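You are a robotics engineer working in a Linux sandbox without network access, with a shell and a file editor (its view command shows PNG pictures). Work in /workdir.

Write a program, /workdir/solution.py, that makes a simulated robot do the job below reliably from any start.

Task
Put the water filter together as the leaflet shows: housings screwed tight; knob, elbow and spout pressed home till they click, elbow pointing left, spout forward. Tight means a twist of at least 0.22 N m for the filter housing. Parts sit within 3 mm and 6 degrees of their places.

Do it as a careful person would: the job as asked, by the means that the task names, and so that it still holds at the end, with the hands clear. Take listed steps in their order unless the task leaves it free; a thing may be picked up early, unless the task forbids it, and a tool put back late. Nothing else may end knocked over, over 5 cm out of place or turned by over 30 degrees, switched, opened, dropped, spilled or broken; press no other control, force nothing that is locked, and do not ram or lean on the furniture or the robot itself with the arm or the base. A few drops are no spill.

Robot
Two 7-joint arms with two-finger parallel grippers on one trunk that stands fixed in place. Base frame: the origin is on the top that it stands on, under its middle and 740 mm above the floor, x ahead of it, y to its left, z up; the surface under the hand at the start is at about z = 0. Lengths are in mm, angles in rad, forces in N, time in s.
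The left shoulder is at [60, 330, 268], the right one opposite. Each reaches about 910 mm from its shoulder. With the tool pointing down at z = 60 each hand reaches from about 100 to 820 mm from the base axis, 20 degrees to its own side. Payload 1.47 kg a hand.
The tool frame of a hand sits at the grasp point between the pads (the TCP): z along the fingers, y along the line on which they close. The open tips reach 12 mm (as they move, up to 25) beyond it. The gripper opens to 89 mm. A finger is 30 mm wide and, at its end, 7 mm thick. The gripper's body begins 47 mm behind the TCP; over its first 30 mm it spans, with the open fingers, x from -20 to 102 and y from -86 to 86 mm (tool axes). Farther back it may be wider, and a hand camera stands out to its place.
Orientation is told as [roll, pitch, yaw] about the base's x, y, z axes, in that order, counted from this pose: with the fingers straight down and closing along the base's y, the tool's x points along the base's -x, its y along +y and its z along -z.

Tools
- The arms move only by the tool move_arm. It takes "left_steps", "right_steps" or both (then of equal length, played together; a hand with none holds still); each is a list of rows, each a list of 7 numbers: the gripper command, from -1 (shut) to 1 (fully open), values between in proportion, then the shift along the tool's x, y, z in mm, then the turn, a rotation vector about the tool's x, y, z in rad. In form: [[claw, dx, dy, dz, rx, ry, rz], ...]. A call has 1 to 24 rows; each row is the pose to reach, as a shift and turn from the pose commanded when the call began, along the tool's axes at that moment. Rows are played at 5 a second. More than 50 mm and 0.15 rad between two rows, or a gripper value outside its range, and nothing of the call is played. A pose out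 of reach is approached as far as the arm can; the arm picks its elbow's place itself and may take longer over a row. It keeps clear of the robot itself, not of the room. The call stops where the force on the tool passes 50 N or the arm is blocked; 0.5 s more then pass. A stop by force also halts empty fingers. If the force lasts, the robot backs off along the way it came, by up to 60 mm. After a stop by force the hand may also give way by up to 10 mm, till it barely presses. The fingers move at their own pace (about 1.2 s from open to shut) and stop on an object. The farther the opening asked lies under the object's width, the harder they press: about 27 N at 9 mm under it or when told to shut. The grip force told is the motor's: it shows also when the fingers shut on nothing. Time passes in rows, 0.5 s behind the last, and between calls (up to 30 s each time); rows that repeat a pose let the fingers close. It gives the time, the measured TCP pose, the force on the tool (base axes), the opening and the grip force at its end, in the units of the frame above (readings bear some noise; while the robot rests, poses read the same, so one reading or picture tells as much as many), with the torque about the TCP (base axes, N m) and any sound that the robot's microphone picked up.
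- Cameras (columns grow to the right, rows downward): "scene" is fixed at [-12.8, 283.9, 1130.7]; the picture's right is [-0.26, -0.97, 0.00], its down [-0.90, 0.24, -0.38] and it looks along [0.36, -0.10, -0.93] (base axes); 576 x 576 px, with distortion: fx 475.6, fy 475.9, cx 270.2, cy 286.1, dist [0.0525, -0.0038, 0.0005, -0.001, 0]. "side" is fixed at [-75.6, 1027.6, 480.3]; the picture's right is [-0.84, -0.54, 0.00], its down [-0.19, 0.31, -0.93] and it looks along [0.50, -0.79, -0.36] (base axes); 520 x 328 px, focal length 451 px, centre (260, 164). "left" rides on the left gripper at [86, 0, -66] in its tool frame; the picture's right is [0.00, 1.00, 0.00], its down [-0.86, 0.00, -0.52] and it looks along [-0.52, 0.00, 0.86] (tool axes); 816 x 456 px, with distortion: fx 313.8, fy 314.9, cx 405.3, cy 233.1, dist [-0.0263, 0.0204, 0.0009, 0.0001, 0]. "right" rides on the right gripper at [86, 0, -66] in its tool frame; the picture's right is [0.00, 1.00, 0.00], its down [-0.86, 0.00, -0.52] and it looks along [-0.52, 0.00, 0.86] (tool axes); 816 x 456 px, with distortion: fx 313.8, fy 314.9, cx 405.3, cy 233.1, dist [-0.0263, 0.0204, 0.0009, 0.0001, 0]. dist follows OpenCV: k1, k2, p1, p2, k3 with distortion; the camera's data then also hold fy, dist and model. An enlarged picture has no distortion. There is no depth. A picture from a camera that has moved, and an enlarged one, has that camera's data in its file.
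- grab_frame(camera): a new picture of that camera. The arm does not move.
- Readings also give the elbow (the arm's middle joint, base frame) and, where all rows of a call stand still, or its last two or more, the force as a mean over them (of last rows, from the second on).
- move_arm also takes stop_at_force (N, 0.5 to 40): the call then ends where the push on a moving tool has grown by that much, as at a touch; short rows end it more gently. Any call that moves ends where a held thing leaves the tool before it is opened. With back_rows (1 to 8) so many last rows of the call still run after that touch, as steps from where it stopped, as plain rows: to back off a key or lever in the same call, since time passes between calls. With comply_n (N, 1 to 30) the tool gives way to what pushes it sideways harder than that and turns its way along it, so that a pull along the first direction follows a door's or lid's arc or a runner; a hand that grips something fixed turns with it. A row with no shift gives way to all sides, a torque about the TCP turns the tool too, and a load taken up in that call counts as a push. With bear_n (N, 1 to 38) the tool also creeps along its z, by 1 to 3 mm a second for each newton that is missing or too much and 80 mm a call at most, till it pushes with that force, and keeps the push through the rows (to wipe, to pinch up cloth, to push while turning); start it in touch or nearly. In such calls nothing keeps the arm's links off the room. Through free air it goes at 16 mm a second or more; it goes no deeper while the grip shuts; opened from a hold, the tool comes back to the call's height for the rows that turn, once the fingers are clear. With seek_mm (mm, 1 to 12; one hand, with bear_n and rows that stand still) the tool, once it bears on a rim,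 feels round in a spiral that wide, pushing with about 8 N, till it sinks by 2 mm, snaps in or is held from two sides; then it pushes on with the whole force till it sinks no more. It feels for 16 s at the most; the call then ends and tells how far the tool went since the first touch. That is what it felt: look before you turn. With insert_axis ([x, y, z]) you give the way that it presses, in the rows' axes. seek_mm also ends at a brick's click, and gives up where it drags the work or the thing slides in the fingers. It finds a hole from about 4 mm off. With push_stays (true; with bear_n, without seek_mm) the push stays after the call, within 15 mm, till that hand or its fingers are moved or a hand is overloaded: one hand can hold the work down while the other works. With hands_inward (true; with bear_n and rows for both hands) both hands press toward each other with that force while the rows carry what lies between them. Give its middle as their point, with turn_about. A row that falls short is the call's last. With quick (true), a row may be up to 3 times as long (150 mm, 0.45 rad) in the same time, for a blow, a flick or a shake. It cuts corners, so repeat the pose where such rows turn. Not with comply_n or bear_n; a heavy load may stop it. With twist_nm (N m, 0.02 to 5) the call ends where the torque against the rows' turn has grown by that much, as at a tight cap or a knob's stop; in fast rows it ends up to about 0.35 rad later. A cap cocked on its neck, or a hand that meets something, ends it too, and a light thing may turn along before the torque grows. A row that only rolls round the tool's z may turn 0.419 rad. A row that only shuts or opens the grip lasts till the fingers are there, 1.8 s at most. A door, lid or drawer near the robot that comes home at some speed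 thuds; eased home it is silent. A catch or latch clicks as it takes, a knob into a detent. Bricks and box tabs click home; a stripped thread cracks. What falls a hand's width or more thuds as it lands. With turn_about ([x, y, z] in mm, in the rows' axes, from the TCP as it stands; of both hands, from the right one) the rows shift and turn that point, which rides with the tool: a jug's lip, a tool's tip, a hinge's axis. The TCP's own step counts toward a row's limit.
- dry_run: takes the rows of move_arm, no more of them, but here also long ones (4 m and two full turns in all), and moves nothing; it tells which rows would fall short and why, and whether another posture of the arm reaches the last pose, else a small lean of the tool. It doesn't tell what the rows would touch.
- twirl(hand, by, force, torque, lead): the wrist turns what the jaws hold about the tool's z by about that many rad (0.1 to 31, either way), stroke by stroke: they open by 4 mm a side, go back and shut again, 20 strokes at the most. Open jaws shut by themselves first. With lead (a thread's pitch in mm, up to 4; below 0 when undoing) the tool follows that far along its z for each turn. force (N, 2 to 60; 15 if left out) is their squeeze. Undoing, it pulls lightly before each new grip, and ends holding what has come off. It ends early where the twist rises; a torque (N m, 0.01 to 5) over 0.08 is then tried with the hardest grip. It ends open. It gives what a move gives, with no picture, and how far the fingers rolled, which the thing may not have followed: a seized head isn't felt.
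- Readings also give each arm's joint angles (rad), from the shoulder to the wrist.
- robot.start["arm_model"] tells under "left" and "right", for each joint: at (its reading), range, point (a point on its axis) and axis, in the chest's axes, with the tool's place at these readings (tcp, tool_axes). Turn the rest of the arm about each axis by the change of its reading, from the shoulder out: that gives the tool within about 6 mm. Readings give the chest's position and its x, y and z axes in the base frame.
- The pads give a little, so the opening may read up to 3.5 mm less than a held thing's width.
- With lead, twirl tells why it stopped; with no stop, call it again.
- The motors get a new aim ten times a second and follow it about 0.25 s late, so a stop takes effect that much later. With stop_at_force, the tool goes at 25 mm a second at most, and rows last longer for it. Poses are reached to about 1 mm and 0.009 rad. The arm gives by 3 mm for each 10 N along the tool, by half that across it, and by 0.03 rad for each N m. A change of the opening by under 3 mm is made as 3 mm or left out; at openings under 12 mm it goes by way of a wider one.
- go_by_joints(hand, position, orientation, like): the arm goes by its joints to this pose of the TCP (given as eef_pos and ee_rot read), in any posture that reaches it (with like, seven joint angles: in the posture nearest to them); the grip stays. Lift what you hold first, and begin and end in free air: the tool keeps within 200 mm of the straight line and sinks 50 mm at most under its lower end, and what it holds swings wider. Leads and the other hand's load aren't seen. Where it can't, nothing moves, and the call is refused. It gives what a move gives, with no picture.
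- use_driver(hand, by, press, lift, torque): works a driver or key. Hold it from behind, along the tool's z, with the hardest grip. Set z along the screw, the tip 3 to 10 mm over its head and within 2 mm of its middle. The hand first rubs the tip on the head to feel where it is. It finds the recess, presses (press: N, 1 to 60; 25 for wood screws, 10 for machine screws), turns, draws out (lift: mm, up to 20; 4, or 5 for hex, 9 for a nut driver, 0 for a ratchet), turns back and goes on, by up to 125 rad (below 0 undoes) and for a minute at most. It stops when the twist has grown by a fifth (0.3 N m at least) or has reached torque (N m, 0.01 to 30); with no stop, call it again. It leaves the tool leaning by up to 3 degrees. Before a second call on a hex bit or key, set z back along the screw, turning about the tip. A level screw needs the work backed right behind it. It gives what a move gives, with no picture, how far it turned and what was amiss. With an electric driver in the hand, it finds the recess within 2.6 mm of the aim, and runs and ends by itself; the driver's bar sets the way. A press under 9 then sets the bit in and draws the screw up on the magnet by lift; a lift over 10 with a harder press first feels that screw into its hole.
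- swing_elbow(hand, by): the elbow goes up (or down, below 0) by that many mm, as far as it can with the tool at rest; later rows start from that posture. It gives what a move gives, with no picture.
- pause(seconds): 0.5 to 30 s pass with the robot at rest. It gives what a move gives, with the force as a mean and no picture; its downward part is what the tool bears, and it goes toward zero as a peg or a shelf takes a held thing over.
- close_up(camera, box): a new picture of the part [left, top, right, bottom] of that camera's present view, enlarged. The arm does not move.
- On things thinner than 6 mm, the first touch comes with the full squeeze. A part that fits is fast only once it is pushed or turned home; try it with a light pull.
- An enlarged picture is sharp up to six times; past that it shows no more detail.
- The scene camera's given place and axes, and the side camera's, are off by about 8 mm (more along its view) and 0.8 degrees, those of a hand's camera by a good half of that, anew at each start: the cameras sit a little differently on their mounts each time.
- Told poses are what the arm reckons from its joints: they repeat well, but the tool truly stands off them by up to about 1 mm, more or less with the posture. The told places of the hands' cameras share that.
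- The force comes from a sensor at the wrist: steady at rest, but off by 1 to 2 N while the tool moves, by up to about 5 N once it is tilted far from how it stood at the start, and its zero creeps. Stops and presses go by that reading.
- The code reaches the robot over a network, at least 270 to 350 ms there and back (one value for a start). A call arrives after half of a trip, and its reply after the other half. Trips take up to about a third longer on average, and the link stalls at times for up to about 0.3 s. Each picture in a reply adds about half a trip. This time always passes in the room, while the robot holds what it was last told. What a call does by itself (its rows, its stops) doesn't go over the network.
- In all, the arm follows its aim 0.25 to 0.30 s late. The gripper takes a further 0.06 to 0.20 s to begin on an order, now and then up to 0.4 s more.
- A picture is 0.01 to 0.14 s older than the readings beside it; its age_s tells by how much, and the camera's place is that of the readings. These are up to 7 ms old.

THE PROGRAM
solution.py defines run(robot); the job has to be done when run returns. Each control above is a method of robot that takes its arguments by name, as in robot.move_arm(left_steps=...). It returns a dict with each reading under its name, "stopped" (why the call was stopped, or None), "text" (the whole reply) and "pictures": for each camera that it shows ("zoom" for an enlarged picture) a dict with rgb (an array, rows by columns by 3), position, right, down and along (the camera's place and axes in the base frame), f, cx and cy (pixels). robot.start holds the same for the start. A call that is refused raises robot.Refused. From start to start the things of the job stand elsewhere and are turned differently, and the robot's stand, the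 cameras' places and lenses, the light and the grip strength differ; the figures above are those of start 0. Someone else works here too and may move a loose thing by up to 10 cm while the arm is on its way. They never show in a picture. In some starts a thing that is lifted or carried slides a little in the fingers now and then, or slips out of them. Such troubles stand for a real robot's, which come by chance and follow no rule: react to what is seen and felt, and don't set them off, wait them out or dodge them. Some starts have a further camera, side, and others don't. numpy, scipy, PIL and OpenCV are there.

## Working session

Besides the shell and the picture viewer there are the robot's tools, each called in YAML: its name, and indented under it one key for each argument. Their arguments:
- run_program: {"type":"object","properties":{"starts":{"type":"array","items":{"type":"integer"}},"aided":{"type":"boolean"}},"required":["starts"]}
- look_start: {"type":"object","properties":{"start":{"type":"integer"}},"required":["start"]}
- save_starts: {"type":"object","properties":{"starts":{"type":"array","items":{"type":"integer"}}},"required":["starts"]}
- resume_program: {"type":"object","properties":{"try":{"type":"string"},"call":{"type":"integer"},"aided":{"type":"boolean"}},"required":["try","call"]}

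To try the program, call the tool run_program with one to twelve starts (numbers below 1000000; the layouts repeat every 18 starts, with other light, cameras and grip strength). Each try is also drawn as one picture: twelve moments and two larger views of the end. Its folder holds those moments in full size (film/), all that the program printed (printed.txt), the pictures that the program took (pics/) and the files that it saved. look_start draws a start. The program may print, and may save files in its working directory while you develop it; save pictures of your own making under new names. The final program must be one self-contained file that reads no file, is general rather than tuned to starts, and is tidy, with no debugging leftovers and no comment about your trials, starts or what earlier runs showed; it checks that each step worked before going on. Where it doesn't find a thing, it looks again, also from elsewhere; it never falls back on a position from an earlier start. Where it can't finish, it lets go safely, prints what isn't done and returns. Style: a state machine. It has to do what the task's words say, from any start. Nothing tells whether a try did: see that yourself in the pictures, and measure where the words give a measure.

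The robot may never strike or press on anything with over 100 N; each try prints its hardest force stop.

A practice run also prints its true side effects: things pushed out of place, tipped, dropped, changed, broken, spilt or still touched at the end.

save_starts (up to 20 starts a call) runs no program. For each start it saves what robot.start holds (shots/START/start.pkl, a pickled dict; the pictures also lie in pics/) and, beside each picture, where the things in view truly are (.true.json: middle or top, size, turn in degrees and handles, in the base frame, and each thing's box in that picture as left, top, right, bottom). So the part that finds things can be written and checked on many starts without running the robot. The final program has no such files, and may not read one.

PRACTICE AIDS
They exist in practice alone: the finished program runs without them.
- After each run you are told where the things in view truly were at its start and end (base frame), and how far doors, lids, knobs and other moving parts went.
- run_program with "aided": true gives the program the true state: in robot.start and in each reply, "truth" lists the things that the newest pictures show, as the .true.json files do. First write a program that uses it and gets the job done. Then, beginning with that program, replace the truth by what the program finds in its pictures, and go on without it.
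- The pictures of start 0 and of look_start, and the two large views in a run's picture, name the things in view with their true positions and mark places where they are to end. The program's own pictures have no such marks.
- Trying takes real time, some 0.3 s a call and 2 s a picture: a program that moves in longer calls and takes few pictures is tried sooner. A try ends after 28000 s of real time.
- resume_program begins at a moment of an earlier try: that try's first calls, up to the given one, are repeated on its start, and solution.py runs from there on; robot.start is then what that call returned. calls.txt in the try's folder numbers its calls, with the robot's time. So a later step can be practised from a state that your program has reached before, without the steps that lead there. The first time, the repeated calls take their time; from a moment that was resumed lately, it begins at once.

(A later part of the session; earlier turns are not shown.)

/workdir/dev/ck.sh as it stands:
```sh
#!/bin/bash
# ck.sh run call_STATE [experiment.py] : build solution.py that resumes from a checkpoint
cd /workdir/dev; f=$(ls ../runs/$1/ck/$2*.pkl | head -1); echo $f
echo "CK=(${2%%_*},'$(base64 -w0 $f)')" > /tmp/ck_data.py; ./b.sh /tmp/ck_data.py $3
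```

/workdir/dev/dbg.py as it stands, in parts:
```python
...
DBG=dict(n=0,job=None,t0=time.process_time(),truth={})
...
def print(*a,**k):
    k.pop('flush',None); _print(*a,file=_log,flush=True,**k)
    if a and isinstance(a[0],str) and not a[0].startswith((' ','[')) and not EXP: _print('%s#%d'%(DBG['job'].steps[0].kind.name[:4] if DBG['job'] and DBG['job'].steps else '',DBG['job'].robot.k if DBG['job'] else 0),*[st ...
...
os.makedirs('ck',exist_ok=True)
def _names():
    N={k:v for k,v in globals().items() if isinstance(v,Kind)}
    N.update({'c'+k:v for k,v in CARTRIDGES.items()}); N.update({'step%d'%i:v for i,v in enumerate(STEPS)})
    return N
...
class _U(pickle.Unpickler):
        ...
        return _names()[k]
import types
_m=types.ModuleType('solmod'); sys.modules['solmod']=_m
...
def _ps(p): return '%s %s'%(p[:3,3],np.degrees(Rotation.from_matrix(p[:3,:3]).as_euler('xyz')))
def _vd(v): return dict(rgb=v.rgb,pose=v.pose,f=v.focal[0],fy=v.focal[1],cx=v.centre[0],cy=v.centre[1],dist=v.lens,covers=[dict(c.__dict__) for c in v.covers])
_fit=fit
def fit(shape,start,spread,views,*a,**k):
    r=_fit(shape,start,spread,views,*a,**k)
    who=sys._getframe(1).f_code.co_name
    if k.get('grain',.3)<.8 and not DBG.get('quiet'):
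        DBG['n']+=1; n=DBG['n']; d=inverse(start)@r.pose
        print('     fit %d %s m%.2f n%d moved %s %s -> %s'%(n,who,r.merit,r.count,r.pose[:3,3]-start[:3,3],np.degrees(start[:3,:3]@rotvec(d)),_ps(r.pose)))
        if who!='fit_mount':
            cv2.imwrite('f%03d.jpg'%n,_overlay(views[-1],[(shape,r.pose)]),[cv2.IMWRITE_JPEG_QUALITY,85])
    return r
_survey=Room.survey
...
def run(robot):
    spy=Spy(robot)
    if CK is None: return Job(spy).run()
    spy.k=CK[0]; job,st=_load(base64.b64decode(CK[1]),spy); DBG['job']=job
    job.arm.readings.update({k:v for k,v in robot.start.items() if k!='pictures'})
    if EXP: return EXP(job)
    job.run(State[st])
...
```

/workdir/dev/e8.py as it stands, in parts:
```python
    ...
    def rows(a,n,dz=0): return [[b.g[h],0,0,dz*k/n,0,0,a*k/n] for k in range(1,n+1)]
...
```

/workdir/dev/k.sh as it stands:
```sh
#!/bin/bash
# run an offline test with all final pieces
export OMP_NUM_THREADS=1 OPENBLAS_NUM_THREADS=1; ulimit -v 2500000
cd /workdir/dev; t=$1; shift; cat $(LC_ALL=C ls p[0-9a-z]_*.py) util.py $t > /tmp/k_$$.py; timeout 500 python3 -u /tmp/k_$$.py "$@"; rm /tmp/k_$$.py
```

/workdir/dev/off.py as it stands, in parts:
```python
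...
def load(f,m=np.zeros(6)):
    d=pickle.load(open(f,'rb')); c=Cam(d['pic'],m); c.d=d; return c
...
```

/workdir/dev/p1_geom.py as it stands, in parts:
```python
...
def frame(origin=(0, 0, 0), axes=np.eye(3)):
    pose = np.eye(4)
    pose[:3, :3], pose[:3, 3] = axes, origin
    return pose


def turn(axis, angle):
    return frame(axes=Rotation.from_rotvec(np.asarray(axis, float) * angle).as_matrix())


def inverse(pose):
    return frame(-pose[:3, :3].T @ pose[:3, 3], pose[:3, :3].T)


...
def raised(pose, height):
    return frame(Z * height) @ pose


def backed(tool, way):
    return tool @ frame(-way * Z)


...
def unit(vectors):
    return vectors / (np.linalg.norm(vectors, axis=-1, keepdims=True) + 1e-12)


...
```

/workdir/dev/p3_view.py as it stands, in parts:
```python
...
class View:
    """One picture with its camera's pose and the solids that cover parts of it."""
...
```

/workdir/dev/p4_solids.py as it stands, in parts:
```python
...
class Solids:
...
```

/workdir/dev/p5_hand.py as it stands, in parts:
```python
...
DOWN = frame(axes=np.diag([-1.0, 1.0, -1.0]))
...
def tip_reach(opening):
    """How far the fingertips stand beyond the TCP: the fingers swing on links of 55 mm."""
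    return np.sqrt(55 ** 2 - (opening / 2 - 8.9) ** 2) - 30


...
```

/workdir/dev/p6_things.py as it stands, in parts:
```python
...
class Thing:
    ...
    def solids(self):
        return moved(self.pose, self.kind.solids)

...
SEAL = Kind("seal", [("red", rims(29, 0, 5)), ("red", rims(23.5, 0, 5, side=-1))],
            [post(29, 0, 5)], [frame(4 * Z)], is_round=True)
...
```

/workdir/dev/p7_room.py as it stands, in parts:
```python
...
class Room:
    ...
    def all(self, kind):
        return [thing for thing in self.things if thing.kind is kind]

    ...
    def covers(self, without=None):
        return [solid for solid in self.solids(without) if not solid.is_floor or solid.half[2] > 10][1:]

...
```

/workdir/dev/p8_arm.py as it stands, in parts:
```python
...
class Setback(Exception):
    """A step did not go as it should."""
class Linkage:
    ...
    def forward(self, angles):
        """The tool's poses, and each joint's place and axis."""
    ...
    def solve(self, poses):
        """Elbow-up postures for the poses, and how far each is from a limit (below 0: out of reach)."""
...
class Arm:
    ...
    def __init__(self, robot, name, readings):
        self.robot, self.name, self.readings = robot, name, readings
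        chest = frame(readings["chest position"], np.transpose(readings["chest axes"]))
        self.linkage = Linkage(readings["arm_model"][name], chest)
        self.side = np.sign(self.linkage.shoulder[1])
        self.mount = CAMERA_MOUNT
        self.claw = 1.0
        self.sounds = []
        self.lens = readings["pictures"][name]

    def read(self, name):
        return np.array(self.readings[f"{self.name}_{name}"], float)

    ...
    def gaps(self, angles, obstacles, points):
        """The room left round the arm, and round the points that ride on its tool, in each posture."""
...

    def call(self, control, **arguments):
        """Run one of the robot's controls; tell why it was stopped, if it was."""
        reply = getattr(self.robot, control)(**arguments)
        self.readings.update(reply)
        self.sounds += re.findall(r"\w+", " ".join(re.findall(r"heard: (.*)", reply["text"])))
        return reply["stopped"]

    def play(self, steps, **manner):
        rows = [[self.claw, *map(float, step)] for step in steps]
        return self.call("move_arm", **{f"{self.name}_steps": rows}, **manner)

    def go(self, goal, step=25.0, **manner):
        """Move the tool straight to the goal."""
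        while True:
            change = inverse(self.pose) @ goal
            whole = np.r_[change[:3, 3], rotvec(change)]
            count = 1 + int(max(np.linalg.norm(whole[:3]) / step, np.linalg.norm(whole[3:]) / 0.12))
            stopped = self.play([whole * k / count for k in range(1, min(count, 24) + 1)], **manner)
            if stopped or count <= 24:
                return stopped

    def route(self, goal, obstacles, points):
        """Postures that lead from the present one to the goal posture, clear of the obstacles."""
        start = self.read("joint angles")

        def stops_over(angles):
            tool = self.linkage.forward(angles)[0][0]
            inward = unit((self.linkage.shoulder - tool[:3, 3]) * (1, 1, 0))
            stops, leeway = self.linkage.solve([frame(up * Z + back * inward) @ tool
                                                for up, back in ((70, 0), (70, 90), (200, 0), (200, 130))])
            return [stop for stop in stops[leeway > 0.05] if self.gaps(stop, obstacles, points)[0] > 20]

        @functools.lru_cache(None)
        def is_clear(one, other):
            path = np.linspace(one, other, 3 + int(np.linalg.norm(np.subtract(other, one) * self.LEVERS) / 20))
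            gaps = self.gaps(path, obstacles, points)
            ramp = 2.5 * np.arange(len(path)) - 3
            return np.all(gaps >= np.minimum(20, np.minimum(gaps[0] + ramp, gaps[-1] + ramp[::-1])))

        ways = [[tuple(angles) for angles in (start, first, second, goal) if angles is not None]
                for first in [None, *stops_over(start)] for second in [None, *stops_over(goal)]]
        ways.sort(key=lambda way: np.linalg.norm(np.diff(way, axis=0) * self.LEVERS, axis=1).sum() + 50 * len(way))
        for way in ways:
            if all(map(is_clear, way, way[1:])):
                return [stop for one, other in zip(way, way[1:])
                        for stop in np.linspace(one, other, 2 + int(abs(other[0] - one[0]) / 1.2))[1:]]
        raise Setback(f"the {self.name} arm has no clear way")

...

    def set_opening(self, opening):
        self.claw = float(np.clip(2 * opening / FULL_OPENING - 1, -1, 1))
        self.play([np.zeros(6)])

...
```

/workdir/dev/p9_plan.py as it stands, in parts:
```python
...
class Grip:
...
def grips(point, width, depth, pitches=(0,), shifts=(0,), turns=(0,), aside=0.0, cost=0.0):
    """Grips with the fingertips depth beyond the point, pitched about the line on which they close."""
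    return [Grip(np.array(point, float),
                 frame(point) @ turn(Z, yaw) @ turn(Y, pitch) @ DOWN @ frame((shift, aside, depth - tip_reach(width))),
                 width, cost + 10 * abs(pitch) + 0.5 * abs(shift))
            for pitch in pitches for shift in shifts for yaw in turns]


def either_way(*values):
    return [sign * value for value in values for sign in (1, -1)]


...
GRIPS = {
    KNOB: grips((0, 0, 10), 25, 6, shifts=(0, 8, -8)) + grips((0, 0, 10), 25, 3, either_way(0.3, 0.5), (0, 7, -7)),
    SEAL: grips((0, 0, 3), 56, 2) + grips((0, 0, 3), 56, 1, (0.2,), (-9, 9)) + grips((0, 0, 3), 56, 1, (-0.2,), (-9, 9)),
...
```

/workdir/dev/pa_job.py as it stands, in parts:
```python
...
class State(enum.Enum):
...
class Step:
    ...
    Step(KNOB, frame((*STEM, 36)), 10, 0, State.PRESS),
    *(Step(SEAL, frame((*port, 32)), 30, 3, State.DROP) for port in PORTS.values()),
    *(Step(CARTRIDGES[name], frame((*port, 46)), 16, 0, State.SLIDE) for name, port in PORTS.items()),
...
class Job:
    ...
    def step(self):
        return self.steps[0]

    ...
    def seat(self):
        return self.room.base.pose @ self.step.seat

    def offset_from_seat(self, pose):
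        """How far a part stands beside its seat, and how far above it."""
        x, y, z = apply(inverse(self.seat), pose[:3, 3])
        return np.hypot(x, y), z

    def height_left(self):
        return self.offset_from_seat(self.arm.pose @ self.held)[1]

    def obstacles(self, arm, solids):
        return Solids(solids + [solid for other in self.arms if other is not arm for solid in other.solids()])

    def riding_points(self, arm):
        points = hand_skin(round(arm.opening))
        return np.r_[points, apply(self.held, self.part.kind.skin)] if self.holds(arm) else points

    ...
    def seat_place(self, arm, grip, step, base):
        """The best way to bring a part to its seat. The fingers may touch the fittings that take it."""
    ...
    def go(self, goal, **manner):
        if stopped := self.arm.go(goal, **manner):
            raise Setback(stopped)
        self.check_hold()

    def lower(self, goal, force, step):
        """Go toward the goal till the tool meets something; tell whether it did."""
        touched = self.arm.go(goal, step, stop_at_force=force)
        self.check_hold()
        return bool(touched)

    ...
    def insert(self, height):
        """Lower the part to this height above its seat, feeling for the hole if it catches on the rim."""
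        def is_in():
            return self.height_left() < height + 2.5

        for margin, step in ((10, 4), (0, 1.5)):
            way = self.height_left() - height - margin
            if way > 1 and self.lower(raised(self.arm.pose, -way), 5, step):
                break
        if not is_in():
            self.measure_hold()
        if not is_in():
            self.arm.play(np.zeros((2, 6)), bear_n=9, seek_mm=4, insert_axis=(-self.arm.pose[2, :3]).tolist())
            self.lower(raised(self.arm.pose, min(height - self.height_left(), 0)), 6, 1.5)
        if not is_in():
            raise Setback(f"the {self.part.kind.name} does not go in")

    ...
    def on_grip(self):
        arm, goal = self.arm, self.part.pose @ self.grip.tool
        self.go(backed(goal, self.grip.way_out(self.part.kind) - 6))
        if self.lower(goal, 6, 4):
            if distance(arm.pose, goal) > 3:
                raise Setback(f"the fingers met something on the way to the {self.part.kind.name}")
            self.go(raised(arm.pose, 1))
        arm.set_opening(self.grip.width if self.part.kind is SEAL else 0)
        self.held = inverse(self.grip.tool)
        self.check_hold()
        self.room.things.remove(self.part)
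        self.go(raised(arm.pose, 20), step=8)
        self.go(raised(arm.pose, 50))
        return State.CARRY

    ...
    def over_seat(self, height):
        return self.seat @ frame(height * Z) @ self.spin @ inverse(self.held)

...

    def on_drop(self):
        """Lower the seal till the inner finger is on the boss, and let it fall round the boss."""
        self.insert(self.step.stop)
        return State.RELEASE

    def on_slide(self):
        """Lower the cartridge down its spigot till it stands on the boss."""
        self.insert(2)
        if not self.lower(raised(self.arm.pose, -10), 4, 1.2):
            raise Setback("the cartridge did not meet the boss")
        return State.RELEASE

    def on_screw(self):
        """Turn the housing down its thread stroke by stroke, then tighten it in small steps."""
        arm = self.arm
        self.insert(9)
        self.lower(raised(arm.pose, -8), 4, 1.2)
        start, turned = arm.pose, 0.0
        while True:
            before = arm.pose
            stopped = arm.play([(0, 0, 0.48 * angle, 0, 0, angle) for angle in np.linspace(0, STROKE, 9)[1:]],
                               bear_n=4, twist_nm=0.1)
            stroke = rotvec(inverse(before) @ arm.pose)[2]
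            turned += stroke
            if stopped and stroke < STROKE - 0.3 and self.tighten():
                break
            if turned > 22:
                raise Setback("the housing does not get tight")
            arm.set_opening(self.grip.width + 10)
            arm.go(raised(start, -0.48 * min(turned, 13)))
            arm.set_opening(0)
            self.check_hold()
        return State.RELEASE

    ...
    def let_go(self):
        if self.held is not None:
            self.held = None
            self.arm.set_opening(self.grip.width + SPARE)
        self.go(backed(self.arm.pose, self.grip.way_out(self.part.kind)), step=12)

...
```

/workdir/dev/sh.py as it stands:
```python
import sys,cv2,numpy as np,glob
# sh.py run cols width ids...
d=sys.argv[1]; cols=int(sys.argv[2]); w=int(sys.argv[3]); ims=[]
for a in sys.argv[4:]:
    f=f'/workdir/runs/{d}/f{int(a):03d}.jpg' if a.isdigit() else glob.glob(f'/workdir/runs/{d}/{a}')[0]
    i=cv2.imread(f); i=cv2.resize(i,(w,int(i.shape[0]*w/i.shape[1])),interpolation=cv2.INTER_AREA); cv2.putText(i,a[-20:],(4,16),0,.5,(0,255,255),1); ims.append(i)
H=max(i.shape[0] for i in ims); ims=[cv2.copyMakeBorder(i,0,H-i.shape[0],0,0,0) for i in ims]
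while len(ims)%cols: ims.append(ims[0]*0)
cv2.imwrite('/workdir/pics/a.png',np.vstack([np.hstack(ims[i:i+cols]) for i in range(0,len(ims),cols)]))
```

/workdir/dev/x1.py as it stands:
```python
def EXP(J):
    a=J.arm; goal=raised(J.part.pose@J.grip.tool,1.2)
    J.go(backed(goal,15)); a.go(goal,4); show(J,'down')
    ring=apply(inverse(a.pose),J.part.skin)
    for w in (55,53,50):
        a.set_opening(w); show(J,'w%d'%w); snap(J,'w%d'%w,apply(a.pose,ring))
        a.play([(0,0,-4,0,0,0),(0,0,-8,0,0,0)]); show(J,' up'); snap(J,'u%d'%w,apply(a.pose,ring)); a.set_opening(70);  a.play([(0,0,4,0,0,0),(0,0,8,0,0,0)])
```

```bash
cd /workdir/dev; cat ../runs/020_start8/log.txt | cut -c1-170; python3 sh.py 020_start8 3 460 w55.jpg w53.jpg w50.jpg u55.jpg u53.jpg u50.jpg
```

```text
down at [237.1 328.8  34.5] op 69.6 gf 0.2 F [0.  0.  0.6] T [0.01, -0.01, 0.0] []
w55 at [238.1 329.2  35.3] op 55.2 gf 1.0 F [ 0.  -0.1  0.9] T [0.01, -0.01, 0.01] []
 up at [238.  328.9  42.9] op 54.5 gf 0.1 F [0.  0.3 0.7] T [-0.05, 0.0, 0.0] []
w53 at [238.  328.5  34.8] op 53.2 gf 0.6 F [0.  0.2 0.8] T [-0.02, -0.02, 0.01] []
 up at [238.  328.8  43.2] op 52.4 gf 0.1 F [-0.1 -0.1  0.4] T [0.01, -0.03, 0.0] []
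w50 at [237.8 329.   35.3] op 50.0 gf 0.7 F [0.3 0.1 1.4] T [-0.02, 0.03, 0.01] []
 up at [237.8 329.1  43. ] op 49.6 gf 0.0 F [-0.2 -0.2  0.5] T [0.02, -0.03, 0.01] []
```

View /workdir/pics/a.png

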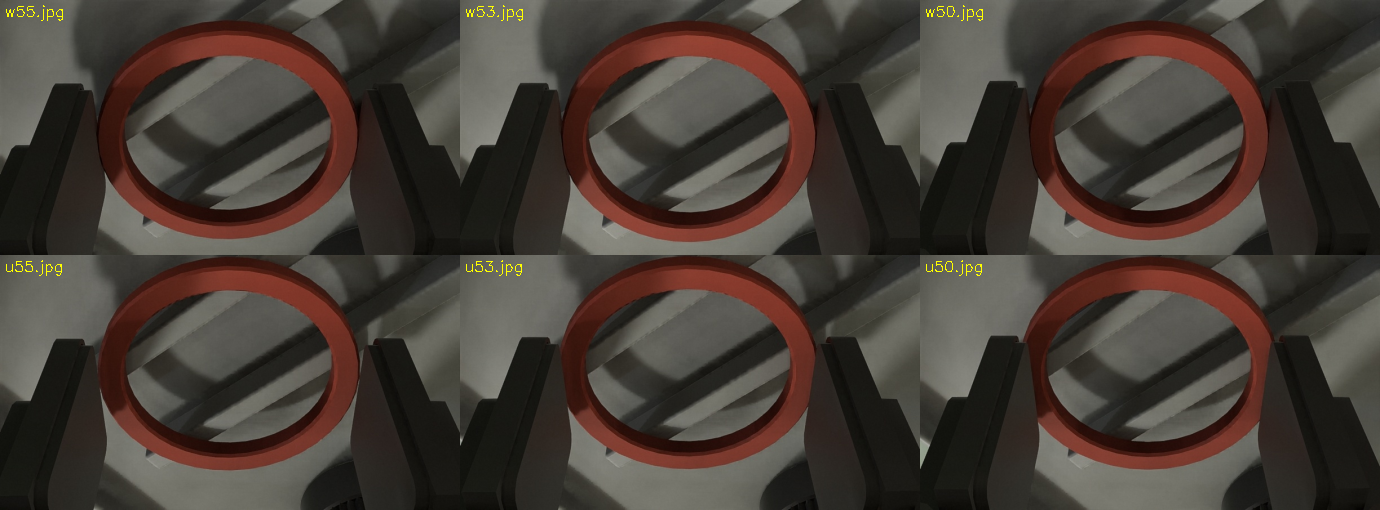

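```bash
cd /workdir/dev; cat >> util.py <<'EOF'
class Fake: Refused=KeyError
def ck(run,name):
    import io,zlib
    src=open('/workdir/dev/dbg.py').read(); exec(src[src.index('def _names'):src.index('import types')],globals())
    u=_U(io.BytesIO(zlib.decompress(open(glob.glob(f'/workdir/runs/{run}/ck/{name}*')[0],'rb').read()))); u.robot=Fake()
    return u.load()[0]
def views_of(f):
    V=[]
    for d in pickle.load(open(f,'rb')):
        v=View(d,d['pose'])
        for c in d['covers']: s=Solids.__new__(Solids); s.__dict__.update(c); v.covers.append(s)
        V.append(v)
    return V
EOF
cat > t11.py <<'EOF'
J=ck('018_start8','115_CARRY'); a=J.arm
place=J.seat_place(a,J.grip,J.step,J.room.base)[1]; J.spin=inverse(raised(J.seat,J.step.stop))@place
goal=J.over_seat(85); O=J.obstacles(a,J.room.solids(without=J.part)); P=J.riding_points(a)
g,l=a.linkage.solve(goal); s=a.read('joint angles'); print(s,g,l)
print(a.gaps(np.linspace(s,g[0],20),O,P))
tool=a.linkage.forward(s)[0][0]
q,l=a.linkage.solve([raised(tool,h) for h in (0,35,70,140,200)]); print(q,l,a.gaps(q,O,P))
for h in (70,200):
  q1=a.linkage.solve(raised(tool,h))[0][0]; print(a.gaps(np.linspace(q1,g[0],20),O,P))
EOF
./k.sh t11.py
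```

```text
[ 1.02  0.94  0.51  1.09 -0.44  1.2   0.46] [[0.36 0.34 0.   1.86 0.   0.93 0.72]] [1.3]
[20.83 10.01 11.24  8.35 -1.43 -0.75  0.63  6.04 23.5  35.98 40.   40.   31.53 40.   40.   40.   40.   40.   40.   40.  ]
[[ 1.31  0.88  0.    1.11 -0.    1.15  0.27]
 [ 1.31  0.85  0.    1.06 -0.    1.23  0.27]
 [ 1.31  0.83  0.    0.98 -0.    1.32  0.27]
 [ 1.31  0.89  0.    0.68 -0.    1.56  0.27]
 [ 1.31  0.85  0.    0.6  -0.    1.68  0.27]] [ 1.16  1.11  1.03  0.73 -1.  ] [20.83 33.86 39.92 40.   34.64]
[39.92 40.   40.   40.   40.   40.   40.   40.   40.   40.   40.   40.   37.54 40.   40.   40.   40.   40.   40.   40.  ]
[34.64 40.   40.   40.   40.   40.   40.   40.   40.   40.   40.   40.   40.   40.   40.   40.   40.   40.   40.   40.  ]
```

```bash
cd /workdir/dev; python3 - <<'EOF'
import re
s=open('p9_plan.py').read()
s=s.replace('''    """Grips with the fingertips depth beyond the point, pitched about the line on which they close."""
    return [Grip(np.array(point, float),
                 frame(point) @ turn(Z, yaw) @ turn(Y, pitch) @ DOWN @ frame((shift, aside, depth - tip_reach(width))),
''','''    """Grips with the fingertips depth beyond the point, pitched about the line on which they close.

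    A shift above 0 brings the fingertips' lower corner toward the point.
    """
    return [Grip(np.array(point, float),
                 frame(point) @ turn(Z, yaw) @ turn(Y, pitch) @ DOWN
                 @ frame((np.copysign(1, pitch) * shift, aside, depth - tip_reach(width))),
''')
s=re.sub(r"    SEAL: grips.*\n","""    SEAL: [grip for side in (1, -1) for pitch, shift in ((0.3, 9), (0.55, 12))
           for grip in grips((0, 26 * side, 3), 6.5, 0.5, either_way(pitch), (shift,))],
""",s)
s=s.replace("either_way(0.3, 0.5), (0, 7, -7)),","either_way(0.3, 0.5), (0, 7)),")
open('p9_plan.py','w').write(s)

s=open('p8_arm.py').read()
s=s.replace("""        self.claw = 1.0
""","""        self.claw = 1.0
        self.aim = self.pose        # the pose that the motors were last told
""")
s=s.replace("""    def call(self, control, **arguments):
        \"\"\"Run one of the robot's controls; tell why it was stopped, if it was.\"\"\"
        reply = getattr(self.robot, control)(**arguments)
        self.readings.update(reply)
""","""    def call(self, control, aim=None, **arguments):
        \"\"\"Run one of the robot's controls; tell why it was stopped, if it was.\"\"\"
        reply = getattr(self.robot, control)(**arguments)
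        self.readings.update(reply)
        self.aim = self.pose if aim is None or reply["stopped"] else aim
""")
s=s.replace("""        return self.call("move_arm", **{f"{self.name}_steps": rows}, **manner)
""","""        aim = None if "bear_n" in manner else self.aim @ frame(rows[-1][1:4]) @ turn(rows[-1][4:], 1)
        return self.call("move_arm", aim, **{f"{self.name}_steps": rows}, **manner)
""")
s=s.replace("change = inverse(self.pose) @ goal","change = inverse(self.aim) @ goal")
a=s.index("    def route("); b=s.index("    def set_opening")
s=s[:a]+'''    def routes(self, goal, obstacles, points):
        """Rows of postures that lead to the goal posture clear of the obstacles; the roomy and short ones first."""
        start = self.read("joint angles")

        def stops_over(angles):
            tool = self.linkage.forward(angles)[0][0]
            inward = unit((self.linkage.shoulder - tool[:3, 3]) * (1, 1, 0))
            stops, leeway = self.linkage.solve([frame(up * Z + back * inward) @ tool for up, back in
                                                ((70, 0), (70, 90), (140, -70), (200, 0), (200, 130), (260, 260))])
            return [stop for stop in stops[leeway > 0.05] if self.gaps(stop, obstacles, points)[0] > 20]

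        @functools.lru_cache(None)
        def margin(one, other):
            """The room left along a leg, but for the stretches where it leaves or nears a tight place."""
            path = np.linspace(one, other, 3 + int(np.linalg.norm(np.subtract(other, one) * self.LEVERS) / 20))
            gaps = self.gaps(path, obstacles, points)
            ramp = 2.5 * np.arange(len(path)) - 3
            return np.min(gaps[gaps < np.minimum(gaps[0] + ramp, gaps[-1] + ramp[::-1])], initial=np.inf)

        ways = [[tuple(angles) for angles in (start, first, second, goal) if angles is not None]
                for first in [None, *stops_over(start)] for second in [None, *stops_over(goal)]]
        ways.sort(key=lambda way: np.linalg.norm(np.diff(way, axis=0) * self.LEVERS, axis=1).sum() + 50 * len(way))
        for least, way in itertools.product((20, 10), ways):
            if all(margin(one, other) >= least for one, other in zip(way, way[1:])):
                yield [stop for one, other in zip(way, way[1:])
                       for stop in np.linspace(one, other, 2 + int(abs(other[0] - one[0]) / 1.2))[1:]]

    def travel(self, goal, obstacles, points):
        """Go by the joints to a pose of the tool; rise a little whenever there is no way from where it is."""
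        angles, leeway = self.linkage.solve(goal)
        if leeway[0] < 0:
            raise Setback(f"the {self.name} arm does not reach there")
        for attempt in range(4):
            stops = next(itertools.islice(self.routes(angles[0], obstacles, points), attempt // 2, None), None)
            if stops and self.follow(stops, goal):
                return
            if stopped := self.go(raised(self.aim, 40)):
                raise Setback(stopped)
        raise Setback(f"the {self.name} arm has no clear way")

    def follow(self, stops, goal):
        """Go through the postures; tell whether the robot took them all."""
        for stop, pose in zip(stops, [*self.linkage.forward(stops)[0][:-1], goal]):
            orientation = Rotation.from_matrix((pose @ DOWN)[:3, :3]).as_euler("xyz")
            try:
                stopped = self.call("go_by_joints", pose, hand=self.name, position=pose[:3, 3].tolist(),
                                    orientation=orientation.tolist(), like=stop.tolist())
            except self.robot.Refused:
                return False
            if stopped:
                raise Setback(stopped)
        return True

'''+s[b:]
open('p8_arm.py','w').write(s)

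s=open('pa_job.py').read()
s=s.replace("arm.set_opening(self.grip.width if self.part.kind is SEAL else 0)","arm.set_opening(0)")
s=s.replace("Step(SEAL, frame((*port, 32)), 30, 3, State.DROP)","Step(SEAL, frame((*port, 32)), 30, 14, State.DROP)")
s=s.replace("""        self.insert(self.step.stop)
        return State.RELEASE""","""        self.lower(self.over_seat(self.step.stop), 4, 2)
        if self.height_left() > self.step.stop + 8:
            raise Setback("the seal does not come down to the boss")
        self.held = None
        self.arm.set_opening(15)
        return State.RELEASE""")
s=s.replace("raised(self.arm.pose,","raised(self.arm.aim,").replace("raised(arm.pose,","raised(arm.aim,").replace("backed(self.arm.pose,","backed(self.arm.aim,")
s=s.replace("return self.offset_from_seat(self.arm.pose @ self.held)[1]","return self.offset_from_seat(self.arm.aim @ self.held)[1]")
open('pa_job.py','w').write(s)
s=open('dbg.py').read()
s=s.replace("    if EXP: return","    for a in job.arms: a.aim=a.pose\n    if EXP: return")
open('dbg.py','w').write(s)
EOF
./ck.sh 018_start8 103_CHOOSE
```

```text
../runs/018_start8/ck/103_CHOOSE.pkl
1638 ../solution.py
```

resume_program:
  try: "018_start8"
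  call: 103

```text
start 8: the program ran to its end; ended at 328 s after 92 calls; force stops 0; side effects: none; picture: runs/021_start8/film.png
truly, at the start (base frame, mm): water filter base middle [497.0, -94.0, 31.0], turned 159.0 degrees; rubber seal middle [238.0, 329.0, 15.0], turned 8.0 degrees; sediment cartridge middle [452.0, 250.0, 47.0], turned 8.0 degrees; rubber seal middle [337.0, 344.0, 15.0], turned 8.0 degrees; carbon cartridge middle [244.0, 259.0, 47.0], turned 36.0 degrees; rubber seal middle [436.0, 358.0, 15.0], turned 8.0 degrees; mineral cartridge middle [353.0, 235.0, 47.0], turned 8.0 degrees; filter housing middle [243.0, -288.0, 57.0], turned -70.0 degrees; filter housing middle [354.0, -346.0, 57.0], turned -13.0 degrees; filter housing middle [452.0, -368.0, 57.0], turned -13.0 degrees; filter spout middle [424.0, -491.0, 88.0], turned -13.0 degrees; inlet elbow middle [332.0, -447.0, 28.0], turned 77.0 degrees; flow knob middle [200.0, -395.0, 13.0], turned -107.0 degrees; cartridge tray middle [345.0, 290.0, 6.0], turned -82.0 degrees; water filter leaflet middle [643.0, 334.0, 133.0], turned -90.0 degrees; housing tray middle [342.0, -400.0, 10.0], turned -103.0 degrees
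truly, at the end (base frame, mm): water filter base middle [497.0, -94.0, 31.0], turned 159.0 degrees; rubber seal middle [412.0, -77.0, 42.0], turned 130.0 degrees; sediment cartridge middle [452.0, 250.0, 47.0], turned 8.0 degrees; rubber seal middle [571.0, -138.0, 35.0], turned -43.0 degrees; carbon cartridge middle [244.0, 259.0, 47.0], turned 36.0 degrees; rubber seal middle [492.0, -107.0, 35.0], turned 58.0 degrees; mineral cartridge middle [353.0, 235.0, 47.0], turned 8.0 degrees; filter housing middle [243.0, -288.0, 57.0], turned -70.0 degrees; filter housing middle [354.0, -346.0, 57.0], turned -13.0 degrees; filter housing middle [452.0, -368.0, 57.0], turned -13.0 degrees; filter spout middle [424.0, -491.0, 88.0], turned -13.0 degrees; inlet elbow middle [332.0, -447.0, 28.0], turned 77.0 degrees; flow knob middle [474.0, -35.0, 45.0], turned -37.0 degrees; housing tray middle [342.0, -400.0, 10.0], turned -103.0 degrees; cartridge tray middle [345.0, 290.0, 6.0], turned -82.0 degrees; checked napkin middle [130.0, -719.0, 17.0], its own corners [[77.0, -716.0, 25.0], [139.0, -807.0, 3.0], [106.0, -761.0, 32.0], [70.0, -608.0, 3.0]], 19% lying open
seal#195 verify: the seal is not where it was
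seal#195 Not done: seal, sediment cartridge, carbon cartridge, mineral cartridge, housing, housing, housing,
```

```bash
cd /workdir/dev; cat > lg.sh <<'EOF'
#!/bin/bash
# condensed log: lg.sh run [from-regex]
sed -n "/${2:-.}/,\$p" /workdir/runs/$1/log.txt | grep -v "true \[" | sed -E 's/ +/ /g; s/stopped in row ([0-9]+) \([a-z]+ hand\): the force on the tool changed.*muc/TOUCH\1/; s/move_arm //; s/\[ /[/g; s/stop_at_force/saf/' | cut -c1-170
EOF
chmod +x lg.sh; ./lg.sh 021_start8 | grep -v "find_again m0.[5-9].* n[0-9][0-9][0-9] " | head -150
```

```text
[103 t181 cpu0] CHOOSE right seal
 chose right seal [337.6 344.3 8.4] [-0.3 0.6 -105. ] grip cost 7.5 rest False
[103 t181 cpu3] APPROACH right seal
 fit 1 find_again m0.80 n82 moved [-0.7 -0.9 1.4] [-0.2 -0. 0. ] -> [337. 343.4 9.7] [-0.2 0.4 -105. ]
[110 t194 cpu4] GRIP right seal
 #112 {'saf': 6} at [312.8 352.4 40.2] op 20.9 F[-0.7 -0.8 1.9] T[0.01, -0.01, 0.0] 
[115 t202 cpu4] CARRY right seal
[117 t206 cpu4] ALIGN right seal
 fit 5 measure_hold m0.65 n48 moved [-0. -0. 0.8] [-0.9 1.7 0. ] -> [560.3 -113.7 120.5] [-0. -2.1 -155.6]
 fit 8 measure_hold m0.64 n47 moved [-0.1 -0.1 -0.2] [-0.3 0.7 0. ] -> [561.3 -112.9 77.6] [-0. -0.6 -155.6]
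[127 t217 cpu5] DROP right seal
 #128 {'saf': 4} at [561.3 -113.4 74.2] op 6.9 F[-0.4 0.1 1.8] T[0.03, 0.04, 0.02] stopped in row 10 (right hand): the force on the tool changed by as mu 
[129 t222 cpu5] RELEASE right seal
[131 t224 cpu5] VERIFY right seal
 fit 9 find_again m0.78 n54 moved [-1.1 -0.2 -2. ] [0.5 -0.5 0. ] -> [570.5 -137.4 29.9] [-0.7 0.4 159.2]
[133 t226 cpu5] CHOOSE right seal
 chose right seal [437.4 359.1 8.7] [-0.4 0.3 -120. ] grip cost 11.5 rest False
[133 t226 cpu10] APPROACH right seal
 fit 10 find_again m0.83 n71 moved [-1.6 -0.7 1.3] [-0.1 -0. -0. ] -> [435.8 358.4 10. ] [-0.4 0.3 -120. ]
[140 t241 cpu10] GRIP right seal
 #142 {'saf': 6} at [411.4 368.7 39.9] op 20.0 F[-0.2 -0.3 0.8] T[-0.02, 0.0, 0.0] 
[145 t250 cpu10] CARRY right seal
[147 t255 cpu10] ALIGN right seal
 fit 14 measure_hold m0.64 n42 moved [0.9 -1.6 -0.7] [-0.2 -0.1 -0. ] -> [469.2 -118.8 119.1] [0. -0.1 -65.7]
 fit 17 measure_hold m0.74 n47 moved [0.1 -0.1 -0.2] [-0. -0.1 0. ] -> [467.5 -117.6 77.5] [0.1 -0.2 -65.7]
[157 t266 cpu11] DROP right seal
 #158 {'saf': 4} at [468.5 -118. 76.6] op 5.2 F[-0.1 -0.4 0.7] T[0.0, -0.06, -0.01] 
[159 t271 cpu11] RELEASE right seal
[161 t274 cpu11] VERIFY right seal
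 fit 18 find_again m0.79 n55 moved [-0.2 -0.2 -2.3] [-0.1 0.4 0. ] -> [491.2 -106.7 29.9] [0.1 -0.5 159.3]
[163 t275 cpu11] CHOOSE right seal
 chose left seal [238.1 330. 8.5] [0.1 0.4 -105. ] grip cost 11.5 rest False
[164 t282 cpu14] APPROACH left seal
 fit 19 find_again m0.64 n69 moved [-0.6 -1.2 0.8] [0. -0. -0.] -> [237.6 328.7 9.3] [0.1 0.5 -105. ]
[171 t292 cpu14] GRIP left seal
 #173 {'saf': 6} at [264.1 325.1 41.7] op 20.4 F[0.2 0.2 0.1] T[-0.03, 0.02, 0.0] 
[176 t300 cpu14] CARRY left seal
[179 t307 cpu15] ALIGN left seal
 fit 23 measure_hold m0.71 n65 moved [0.1 -0.6 -0.2] [0. -0.3 -0. ] -> [401.8 -54.1 120.2] [0. -0.1 24.3]
 fit 26 measure_hold m0.71 n65 moved [0.1 -0. -0.1] [-0. 0. 0.] -> [402.7 -53.1 76.9] [0.1 0. 23.9]
[189 t318 cpu15] DROP left seal
 #190 {'saf': 4} at [400.6 -53.7 76.1] op 5.6 F[0.4 -0.2 -0.3] T[0.02, 0.01, 0.03] 
[191 t323 cpu15] RELEASE left seal
[193 t326 cpu15] VERIFY left seal
 fit 27 find_again m0.21 n20 moved [0.2 0.2 1.2] [0.1 -0.2 -0. ] -> [413.2 -77. 33.1] [-0.3 0. 159. ]
verify: the seal is not where it was
[195 t327 cpu15] RECOVER left seal
[195 t327 cpu15] GIVE_UP left seal
Not done: seal, sediment cartridge, carbon cartridge, mineral cartridge, housing, housing, housing, elbow, spout
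```

```bash
cd /workdir/dev; python3 sh.py 021_start8 3 460 8 17 26 25 27 18; grep -A9 "ALIGN left" ../runs/021_start8/log.txt
```

```text
[179 t307 cpu15] ALIGN left seal
     fit 21 find_again m0.74 n272 moved [ 1.1 -1.2 -0.3] [ 0.   0.1 -0.2] -> [497.4 -94.5  -0.3] [ -0.   -0.1 159. ]
     fit 22 find_again m0.74 n288 moved [ 0.2 -0.  -0.4] [ 0.1  0.  -0.1] -> [497.6 -94.5  -0.4] [ -0.1  -0.1 159. ]
     fit 23 measure_hold m0.71 n65 moved [ 0.1 -0.6 -0.2] [ 0.  -0.3 -0. ] -> [401.8 -54.1 120.2] [ 0.  -0.1 24.3]
     fit 24 find_again m0.74 n482 moved [-0.2  0.  -0.2] [ 0.1  0.1 -0. ] -> [497.4 -94.5  -0.2] [ -0.1  -0.1 159. ]
     fit 25 find_again m0.74 n481 moved [ 0.  -0.  -0.2] [0.1 0.1 0. ] -> [497.4 -94.5  -0.2] [ -0.1  -0.1 159. ]
     fit 26 measure_hold m0.71 n65 moved [ 0.1 -0.  -0.1] [-0.  0.  0.] -> [402.7 -53.1  76.9] [ 0.1  0.  23.9]
[189 t318 cpu15] DROP left seal
     #190 move_arm {'stop_at_force': 4} at [400.6 -53.7  76.1] op 5.6 F[ 0.4 -0.2 -0.3] T[0.02, 0.01, 0.03]  
[191 t323 cpu15] RELEASE left seal
```

View /workdir/pics/a.png

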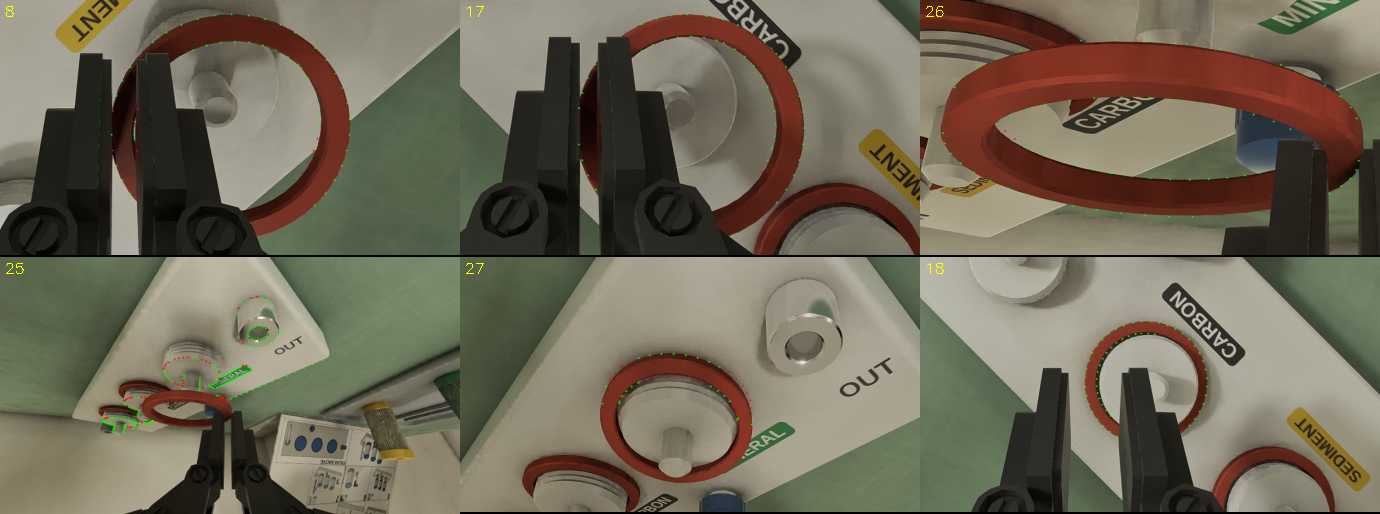

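```bash
cd /workdir/dev; python3 - <<'EOF'
s=open('dbg.py').read()
s=s.replace("def _vd(v): return dict(rgb=v.rgb,","def _vd(v): return dict(jpg=cv2.imencode('.jpg',v.rgb,[cv2.IMWRITE_JPEG_QUALITY,97,cv2.IMWRITE_JPEG_SAMPLING_FACTOR,cv2.IMWRITE_JPEG_SAMPLING_FACTOR_444])[1],")
s=s.replace("""        if who!='fit_mount':
""","""        if who!='fit_mount':
            pickle.dump(dict(views=[_vd(v) for v in views],start=start,spread=spread,pose=r.pose,tool=DBG['job'].arm.pose,opening=DBG['job'].arm.opening),open('ck/f%03d.pk'%n,'wb'))
""")
open('dbg.py','w').write(s)
s=open('util.py').read()
s=s.replace("""    for d in pickle.load(open(f,'rb')):
        v=View(d,d['pose'])
""","""    for d in pickle.load(open(f,'rb')) if isinstance(f,str) else f:
        if 'jpg' in d: d['rgb']=cv2.imdecode(d['jpg'],1)
        v=View(d,d['pose'])
""")
s+='''def fitdata(run,n):
    d=pickle.load(open(f'/workdir/runs/{run}/ck/f{n:03d}.pk','rb')); d['views']=views_of(d['views']); return d
'''
open('util.py','w').write(s)
s=open('pa_job.py').read()
a=s.index("    def on_drop"); b=s.index("    def on_slide")
s=s[:a]+'''    def on_drop(self):
        """Let the seal fall round the boss, then push it down with a finger on either side."""
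        self.lower(self.over_seat(self.step.stop), 4, 2)
        if self.height_left() > self.step.stop + 8:
            raise Setback("the seal does not come down to the boss")
        astride = frame(self.seat[:3, :3] @ self.spin[:3, :3] @ -self.grip.point * (1, 1, 0)) @ self.over_seat(6.5)
        self.held = None
        self.arm.set_opening(15)
        self.go(raised(self.arm.aim, 26))
        self.go(raised(astride, 32))
        self.arm.set_opening(52)
        self.lower(astride, 14, 2.5)
        if self.arm.aim[2, 3] > astride[2, 3] + 4:
            raise Setback("the seal does not go down round the boss")
        return State.RELEASE

'''+s[b:]
open('pa_job.py','w').write(s)
EOF
./ck.sh 021_start8 189_DROP
```

```text
../runs/021_start8/ck/189_DROP.pkl
1646 ../solution.py
```

resume_program:
  try: "021_start8"
  call: 189

```text
start 8: the program ran to its end; ended at 402 s after 53 calls; force stops 0; side effects: none; picture: runs/022_start8/film.png
truly, at the start (base frame, mm): water filter base middle [497.0, -94.0, 31.0], turned 159.0 degrees; rubber seal middle [238.0, 329.0, 15.0], turned 8.0 degrees; sediment cartridge middle [452.0, 250.0, 47.0], turned 8.0 degrees; rubber seal middle [337.0, 344.0, 15.0], turned 8.0 degrees; carbon cartridge middle [244.0, 259.0, 47.0], turned 36.0 degrees; rubber seal middle [436.0, 358.0, 15.0], turned 8.0 degrees; mineral cartridge middle [353.0, 235.0, 47.0], turned 8.0 degrees; filter housing middle [243.0, -288.0, 57.0], turned -70.0 degrees; filter housing middle [354.0, -346.0, 57.0], turned -13.0 degrees; filter housing middle [452.0, -368.0, 57.0], turned -13.0 degrees; filter spout middle [424.0, -491.0, 88.0], turned -13.0 degrees; inlet elbow middle [332.0, -447.0, 28.0], turned 77.0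 degrees; flow knob middle [200.0, -395.0, 13.0], turned -107.0 degrees; cartridge tray middle [345.0, 290.0, 6.0], turned -82.0 degrees; water filter leaflet middle [643.0, 334.0, 133.0], turned -90.0 degrees; housing tray middle [342.0, -400.0, 10.0], turned -103.0 degrees
truly, at the end (base frame, mm): water filter base middle [497.0, -94.0, 31.0], turned 159.0 degrees; rubber seal middle [413.0, -76.0, 35.0], turned 132.0 degrees; sediment cartridge middle [572.0, -137.0, 89.0], turned 32.0 degrees; rubber seal middle [571.0, -138.0, 35.0], turned -43.0 degrees; carbon cartridge middle [244.0, 266.0, 47.0], turned 28.0 degrees; rubber seal middle [492.0, -107.0, 35.0], turned 58.0 degrees; mineral cartridge middle [353.0, 235.0, 47.0], turned 8.0 degrees; filter housing middle [243.0, -288.0, 57.0], turned -70.0 degrees; filter housing middle [354.0, -346.0, 57.0], turned -13.0 degrees; filter housing middle [452.0, -368.0, 57.0], turned -13.0 degrees; filter spout middle [424.0, -491.0, 88.0], turned -13.0 degrees; inlet elbow middle [332.0, -447.0, 28.0], turned 77.0 degrees; flow knob middle [474.0, -35.0, 45.0], turned -37.0 degrees; cartridge tray middle [345.0, 290.0, 6.0], turned -82.0 degrees; water filter leaflet middle [643.0, 334.0, 133.0], turned -90.0 degrees; checked napkin middle [130.0, -719.0, 17.0], its own corners [[77.0, -716.0, 25.0], [139.0, -807.0, 3.0], [106.0, -761.0, 32.0], [70.0, -608.0, 3.0]], 19% lying open
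carb#242 grip: stopped in row 3 (left hand): the held thing left the tool; the commanded pose is no
carb#242 Not done: carbon cartridge, mineral cartridge, housing, housing, housing, elbow, spout
```

```bash
cd /workdir/dev; ./lg.sh 022_start8 | grep -v "find_again m0.[5-9].* n[0-9][0-9][0-9] " | head -150;  python3 sh.py 022_start8 3 460 1 2 3 6 9 10 11 12 13
```

```text
[189 t318 cpu0] DROP left seal
 #190 {'saf': 4} at [400.5 -54.2 76.4] op 5.6 F[0.3 -0.1 -0.3] T[0.01, 0.01, 0.03] 
 #195 {'saf': 14} at [410.9 -78.3 69.4] op 51.9 F[0. -0.2 0. ] T[0.01, -0.01, 0.03] 
[195 t332 cpu0] RELEASE left seal
[197 t334 cpu0] VERIFY left seal
 fit 1 find_again m0.50 n37 moved [0.7 0.7 -0.5] [-0.3 0.8 0. ] -> [413.8 -76.4 31.3] [0.5 -0.7 158.9]
[199 t336 cpu0] CHOOSE left sediment cartridge
 chose left sediment cartridge [452.1 250.3 2. ] [0.6 0.3 60. ] grip cost 3.0 rest False
[199 t336 cpu1] APPROACH left sediment cartridge
 fit 2 find_again m0.59 n89 moved [-0.7 -0.4 1.7] [-0. -0.4 -0. ] -> [451.4 249.9 3.7] [0.3 0.1 60. ]
[206 t346 cpu1] GRIP left sediment cartridge
 #208 {'saf': 6} at [454.6 254.6 82.8] op 51.9 F[0.4 -0.3 0. ] T[0.02, 0.05, -0.01] 
[211 t356 cpu1] CARRY left sediment cartridge
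[212 t358 cpu1] ALIGN left sediment cartridge
 fit 6 measure_hold m0.58 n91 moved [-0.1 -1.6 1.1] [-0.3 -0.3 -0. ] -> [571.8 -140.1 180. ] [-0.2 0.1 84.1]
 fit 9 measure_hold m0.56 n88 moved [-0.1 -0.1 0.2] [0.1 -0.2 0. ] -> [572.8 -138.5 136.4] [-0.3 -0.1 84.1]
[222 t370 cpu2] SLIDE left sediment cartridge
 #223 {'saf': 5} at [572.7 -131.1 136. ] op 37.7 F[0.6 -2.6 -0.9] T[-0.19, -0.04, 0.01] 
 #224 {'saf': 5} at [573.2 -130.7 126.8] op 37.7 F[-0.8 -3.4 0. ] T[-0.14, 0.03, 0.0] 
 #225 {'saf': 4} at [573.2 -130.9 124.8] op 37.7 F[-0.7 -1.3 1. ] T[-0.05, 0.0, 0.02] TOUCH6h 
[225 t376 cpu2] RELEASE left sediment cartridge
[228 t380 cpu2] VERIFY left sediment cartridge
 fit 10 find_again m0.46 n73 moved [-0.2 0.3 -0.4] [-0.1 -0.1 -0. ] -> [572.7 -137.4 45.9] [0.1 0.2 159.1]
[230 t382 cpu2] CHOOSE left carbon cartridge
 chose left carbon cartridge [244.3 259.2 2.1] [-0. 0.3 15. ] grip cost 3.0 rest False
[230 t382 cpu2] APPROACH left carbon cartridge
 fit 11 find_again m0.62 n93 moved [0.9 0.5 0.1] [0.2 -0.3 -0. ] -> [245.2 259.7 2.2] [0.1 -0. 15. ]
[237 t392 cpu3] GRIP left carbon cartridge
 #239 {'saf': 6} at [250.3 260.9 81.5] op 51.7 F[0.2 -0.4 0.1] T[0.04, 0.02, -0.02] 
 #242 {} at [250.1 260.8 150.9] op 20.0 F[0.3 -0.3 -0.4] T[0.03, 0.04, -0.02] stopped in row 3 (left hand): the held thing left the tool; the comman 
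grip: stopped in row 3 (left hand): the held thing left the tool; the commanded pose is now the measured one
[242 t402 cpu3] RECOVER left carbon cartridge
[242 t402 cpu3] GIVE_UP left carbon cartridge
Not done: carbon cartridge, mineral cartridge, housing, housing, housing, elbow, spout[ WARN:0@0.029] global loadsave.cpp:275 findDecoder imread_('/workdir/runs/022_start8/f013.jpg'): can't open/read file: check file path/integrity
Traceback (most recent call last):
  File "/workdir/dev/sh.py", line 6, in <module>
    i=cv2.imread(f); i=cv2.resize(i,(w,int(i.shape[0]*w/i.shape[1])),interpolation=cv2.INTER_AREA); cv2.putText(i,a[-20:],(4,16),0,.5,(0,255,255),1); ims.append(i)
                                           ^^^^^^^
AttributeError: 'NoneType' object has no attribute 'shape'
```

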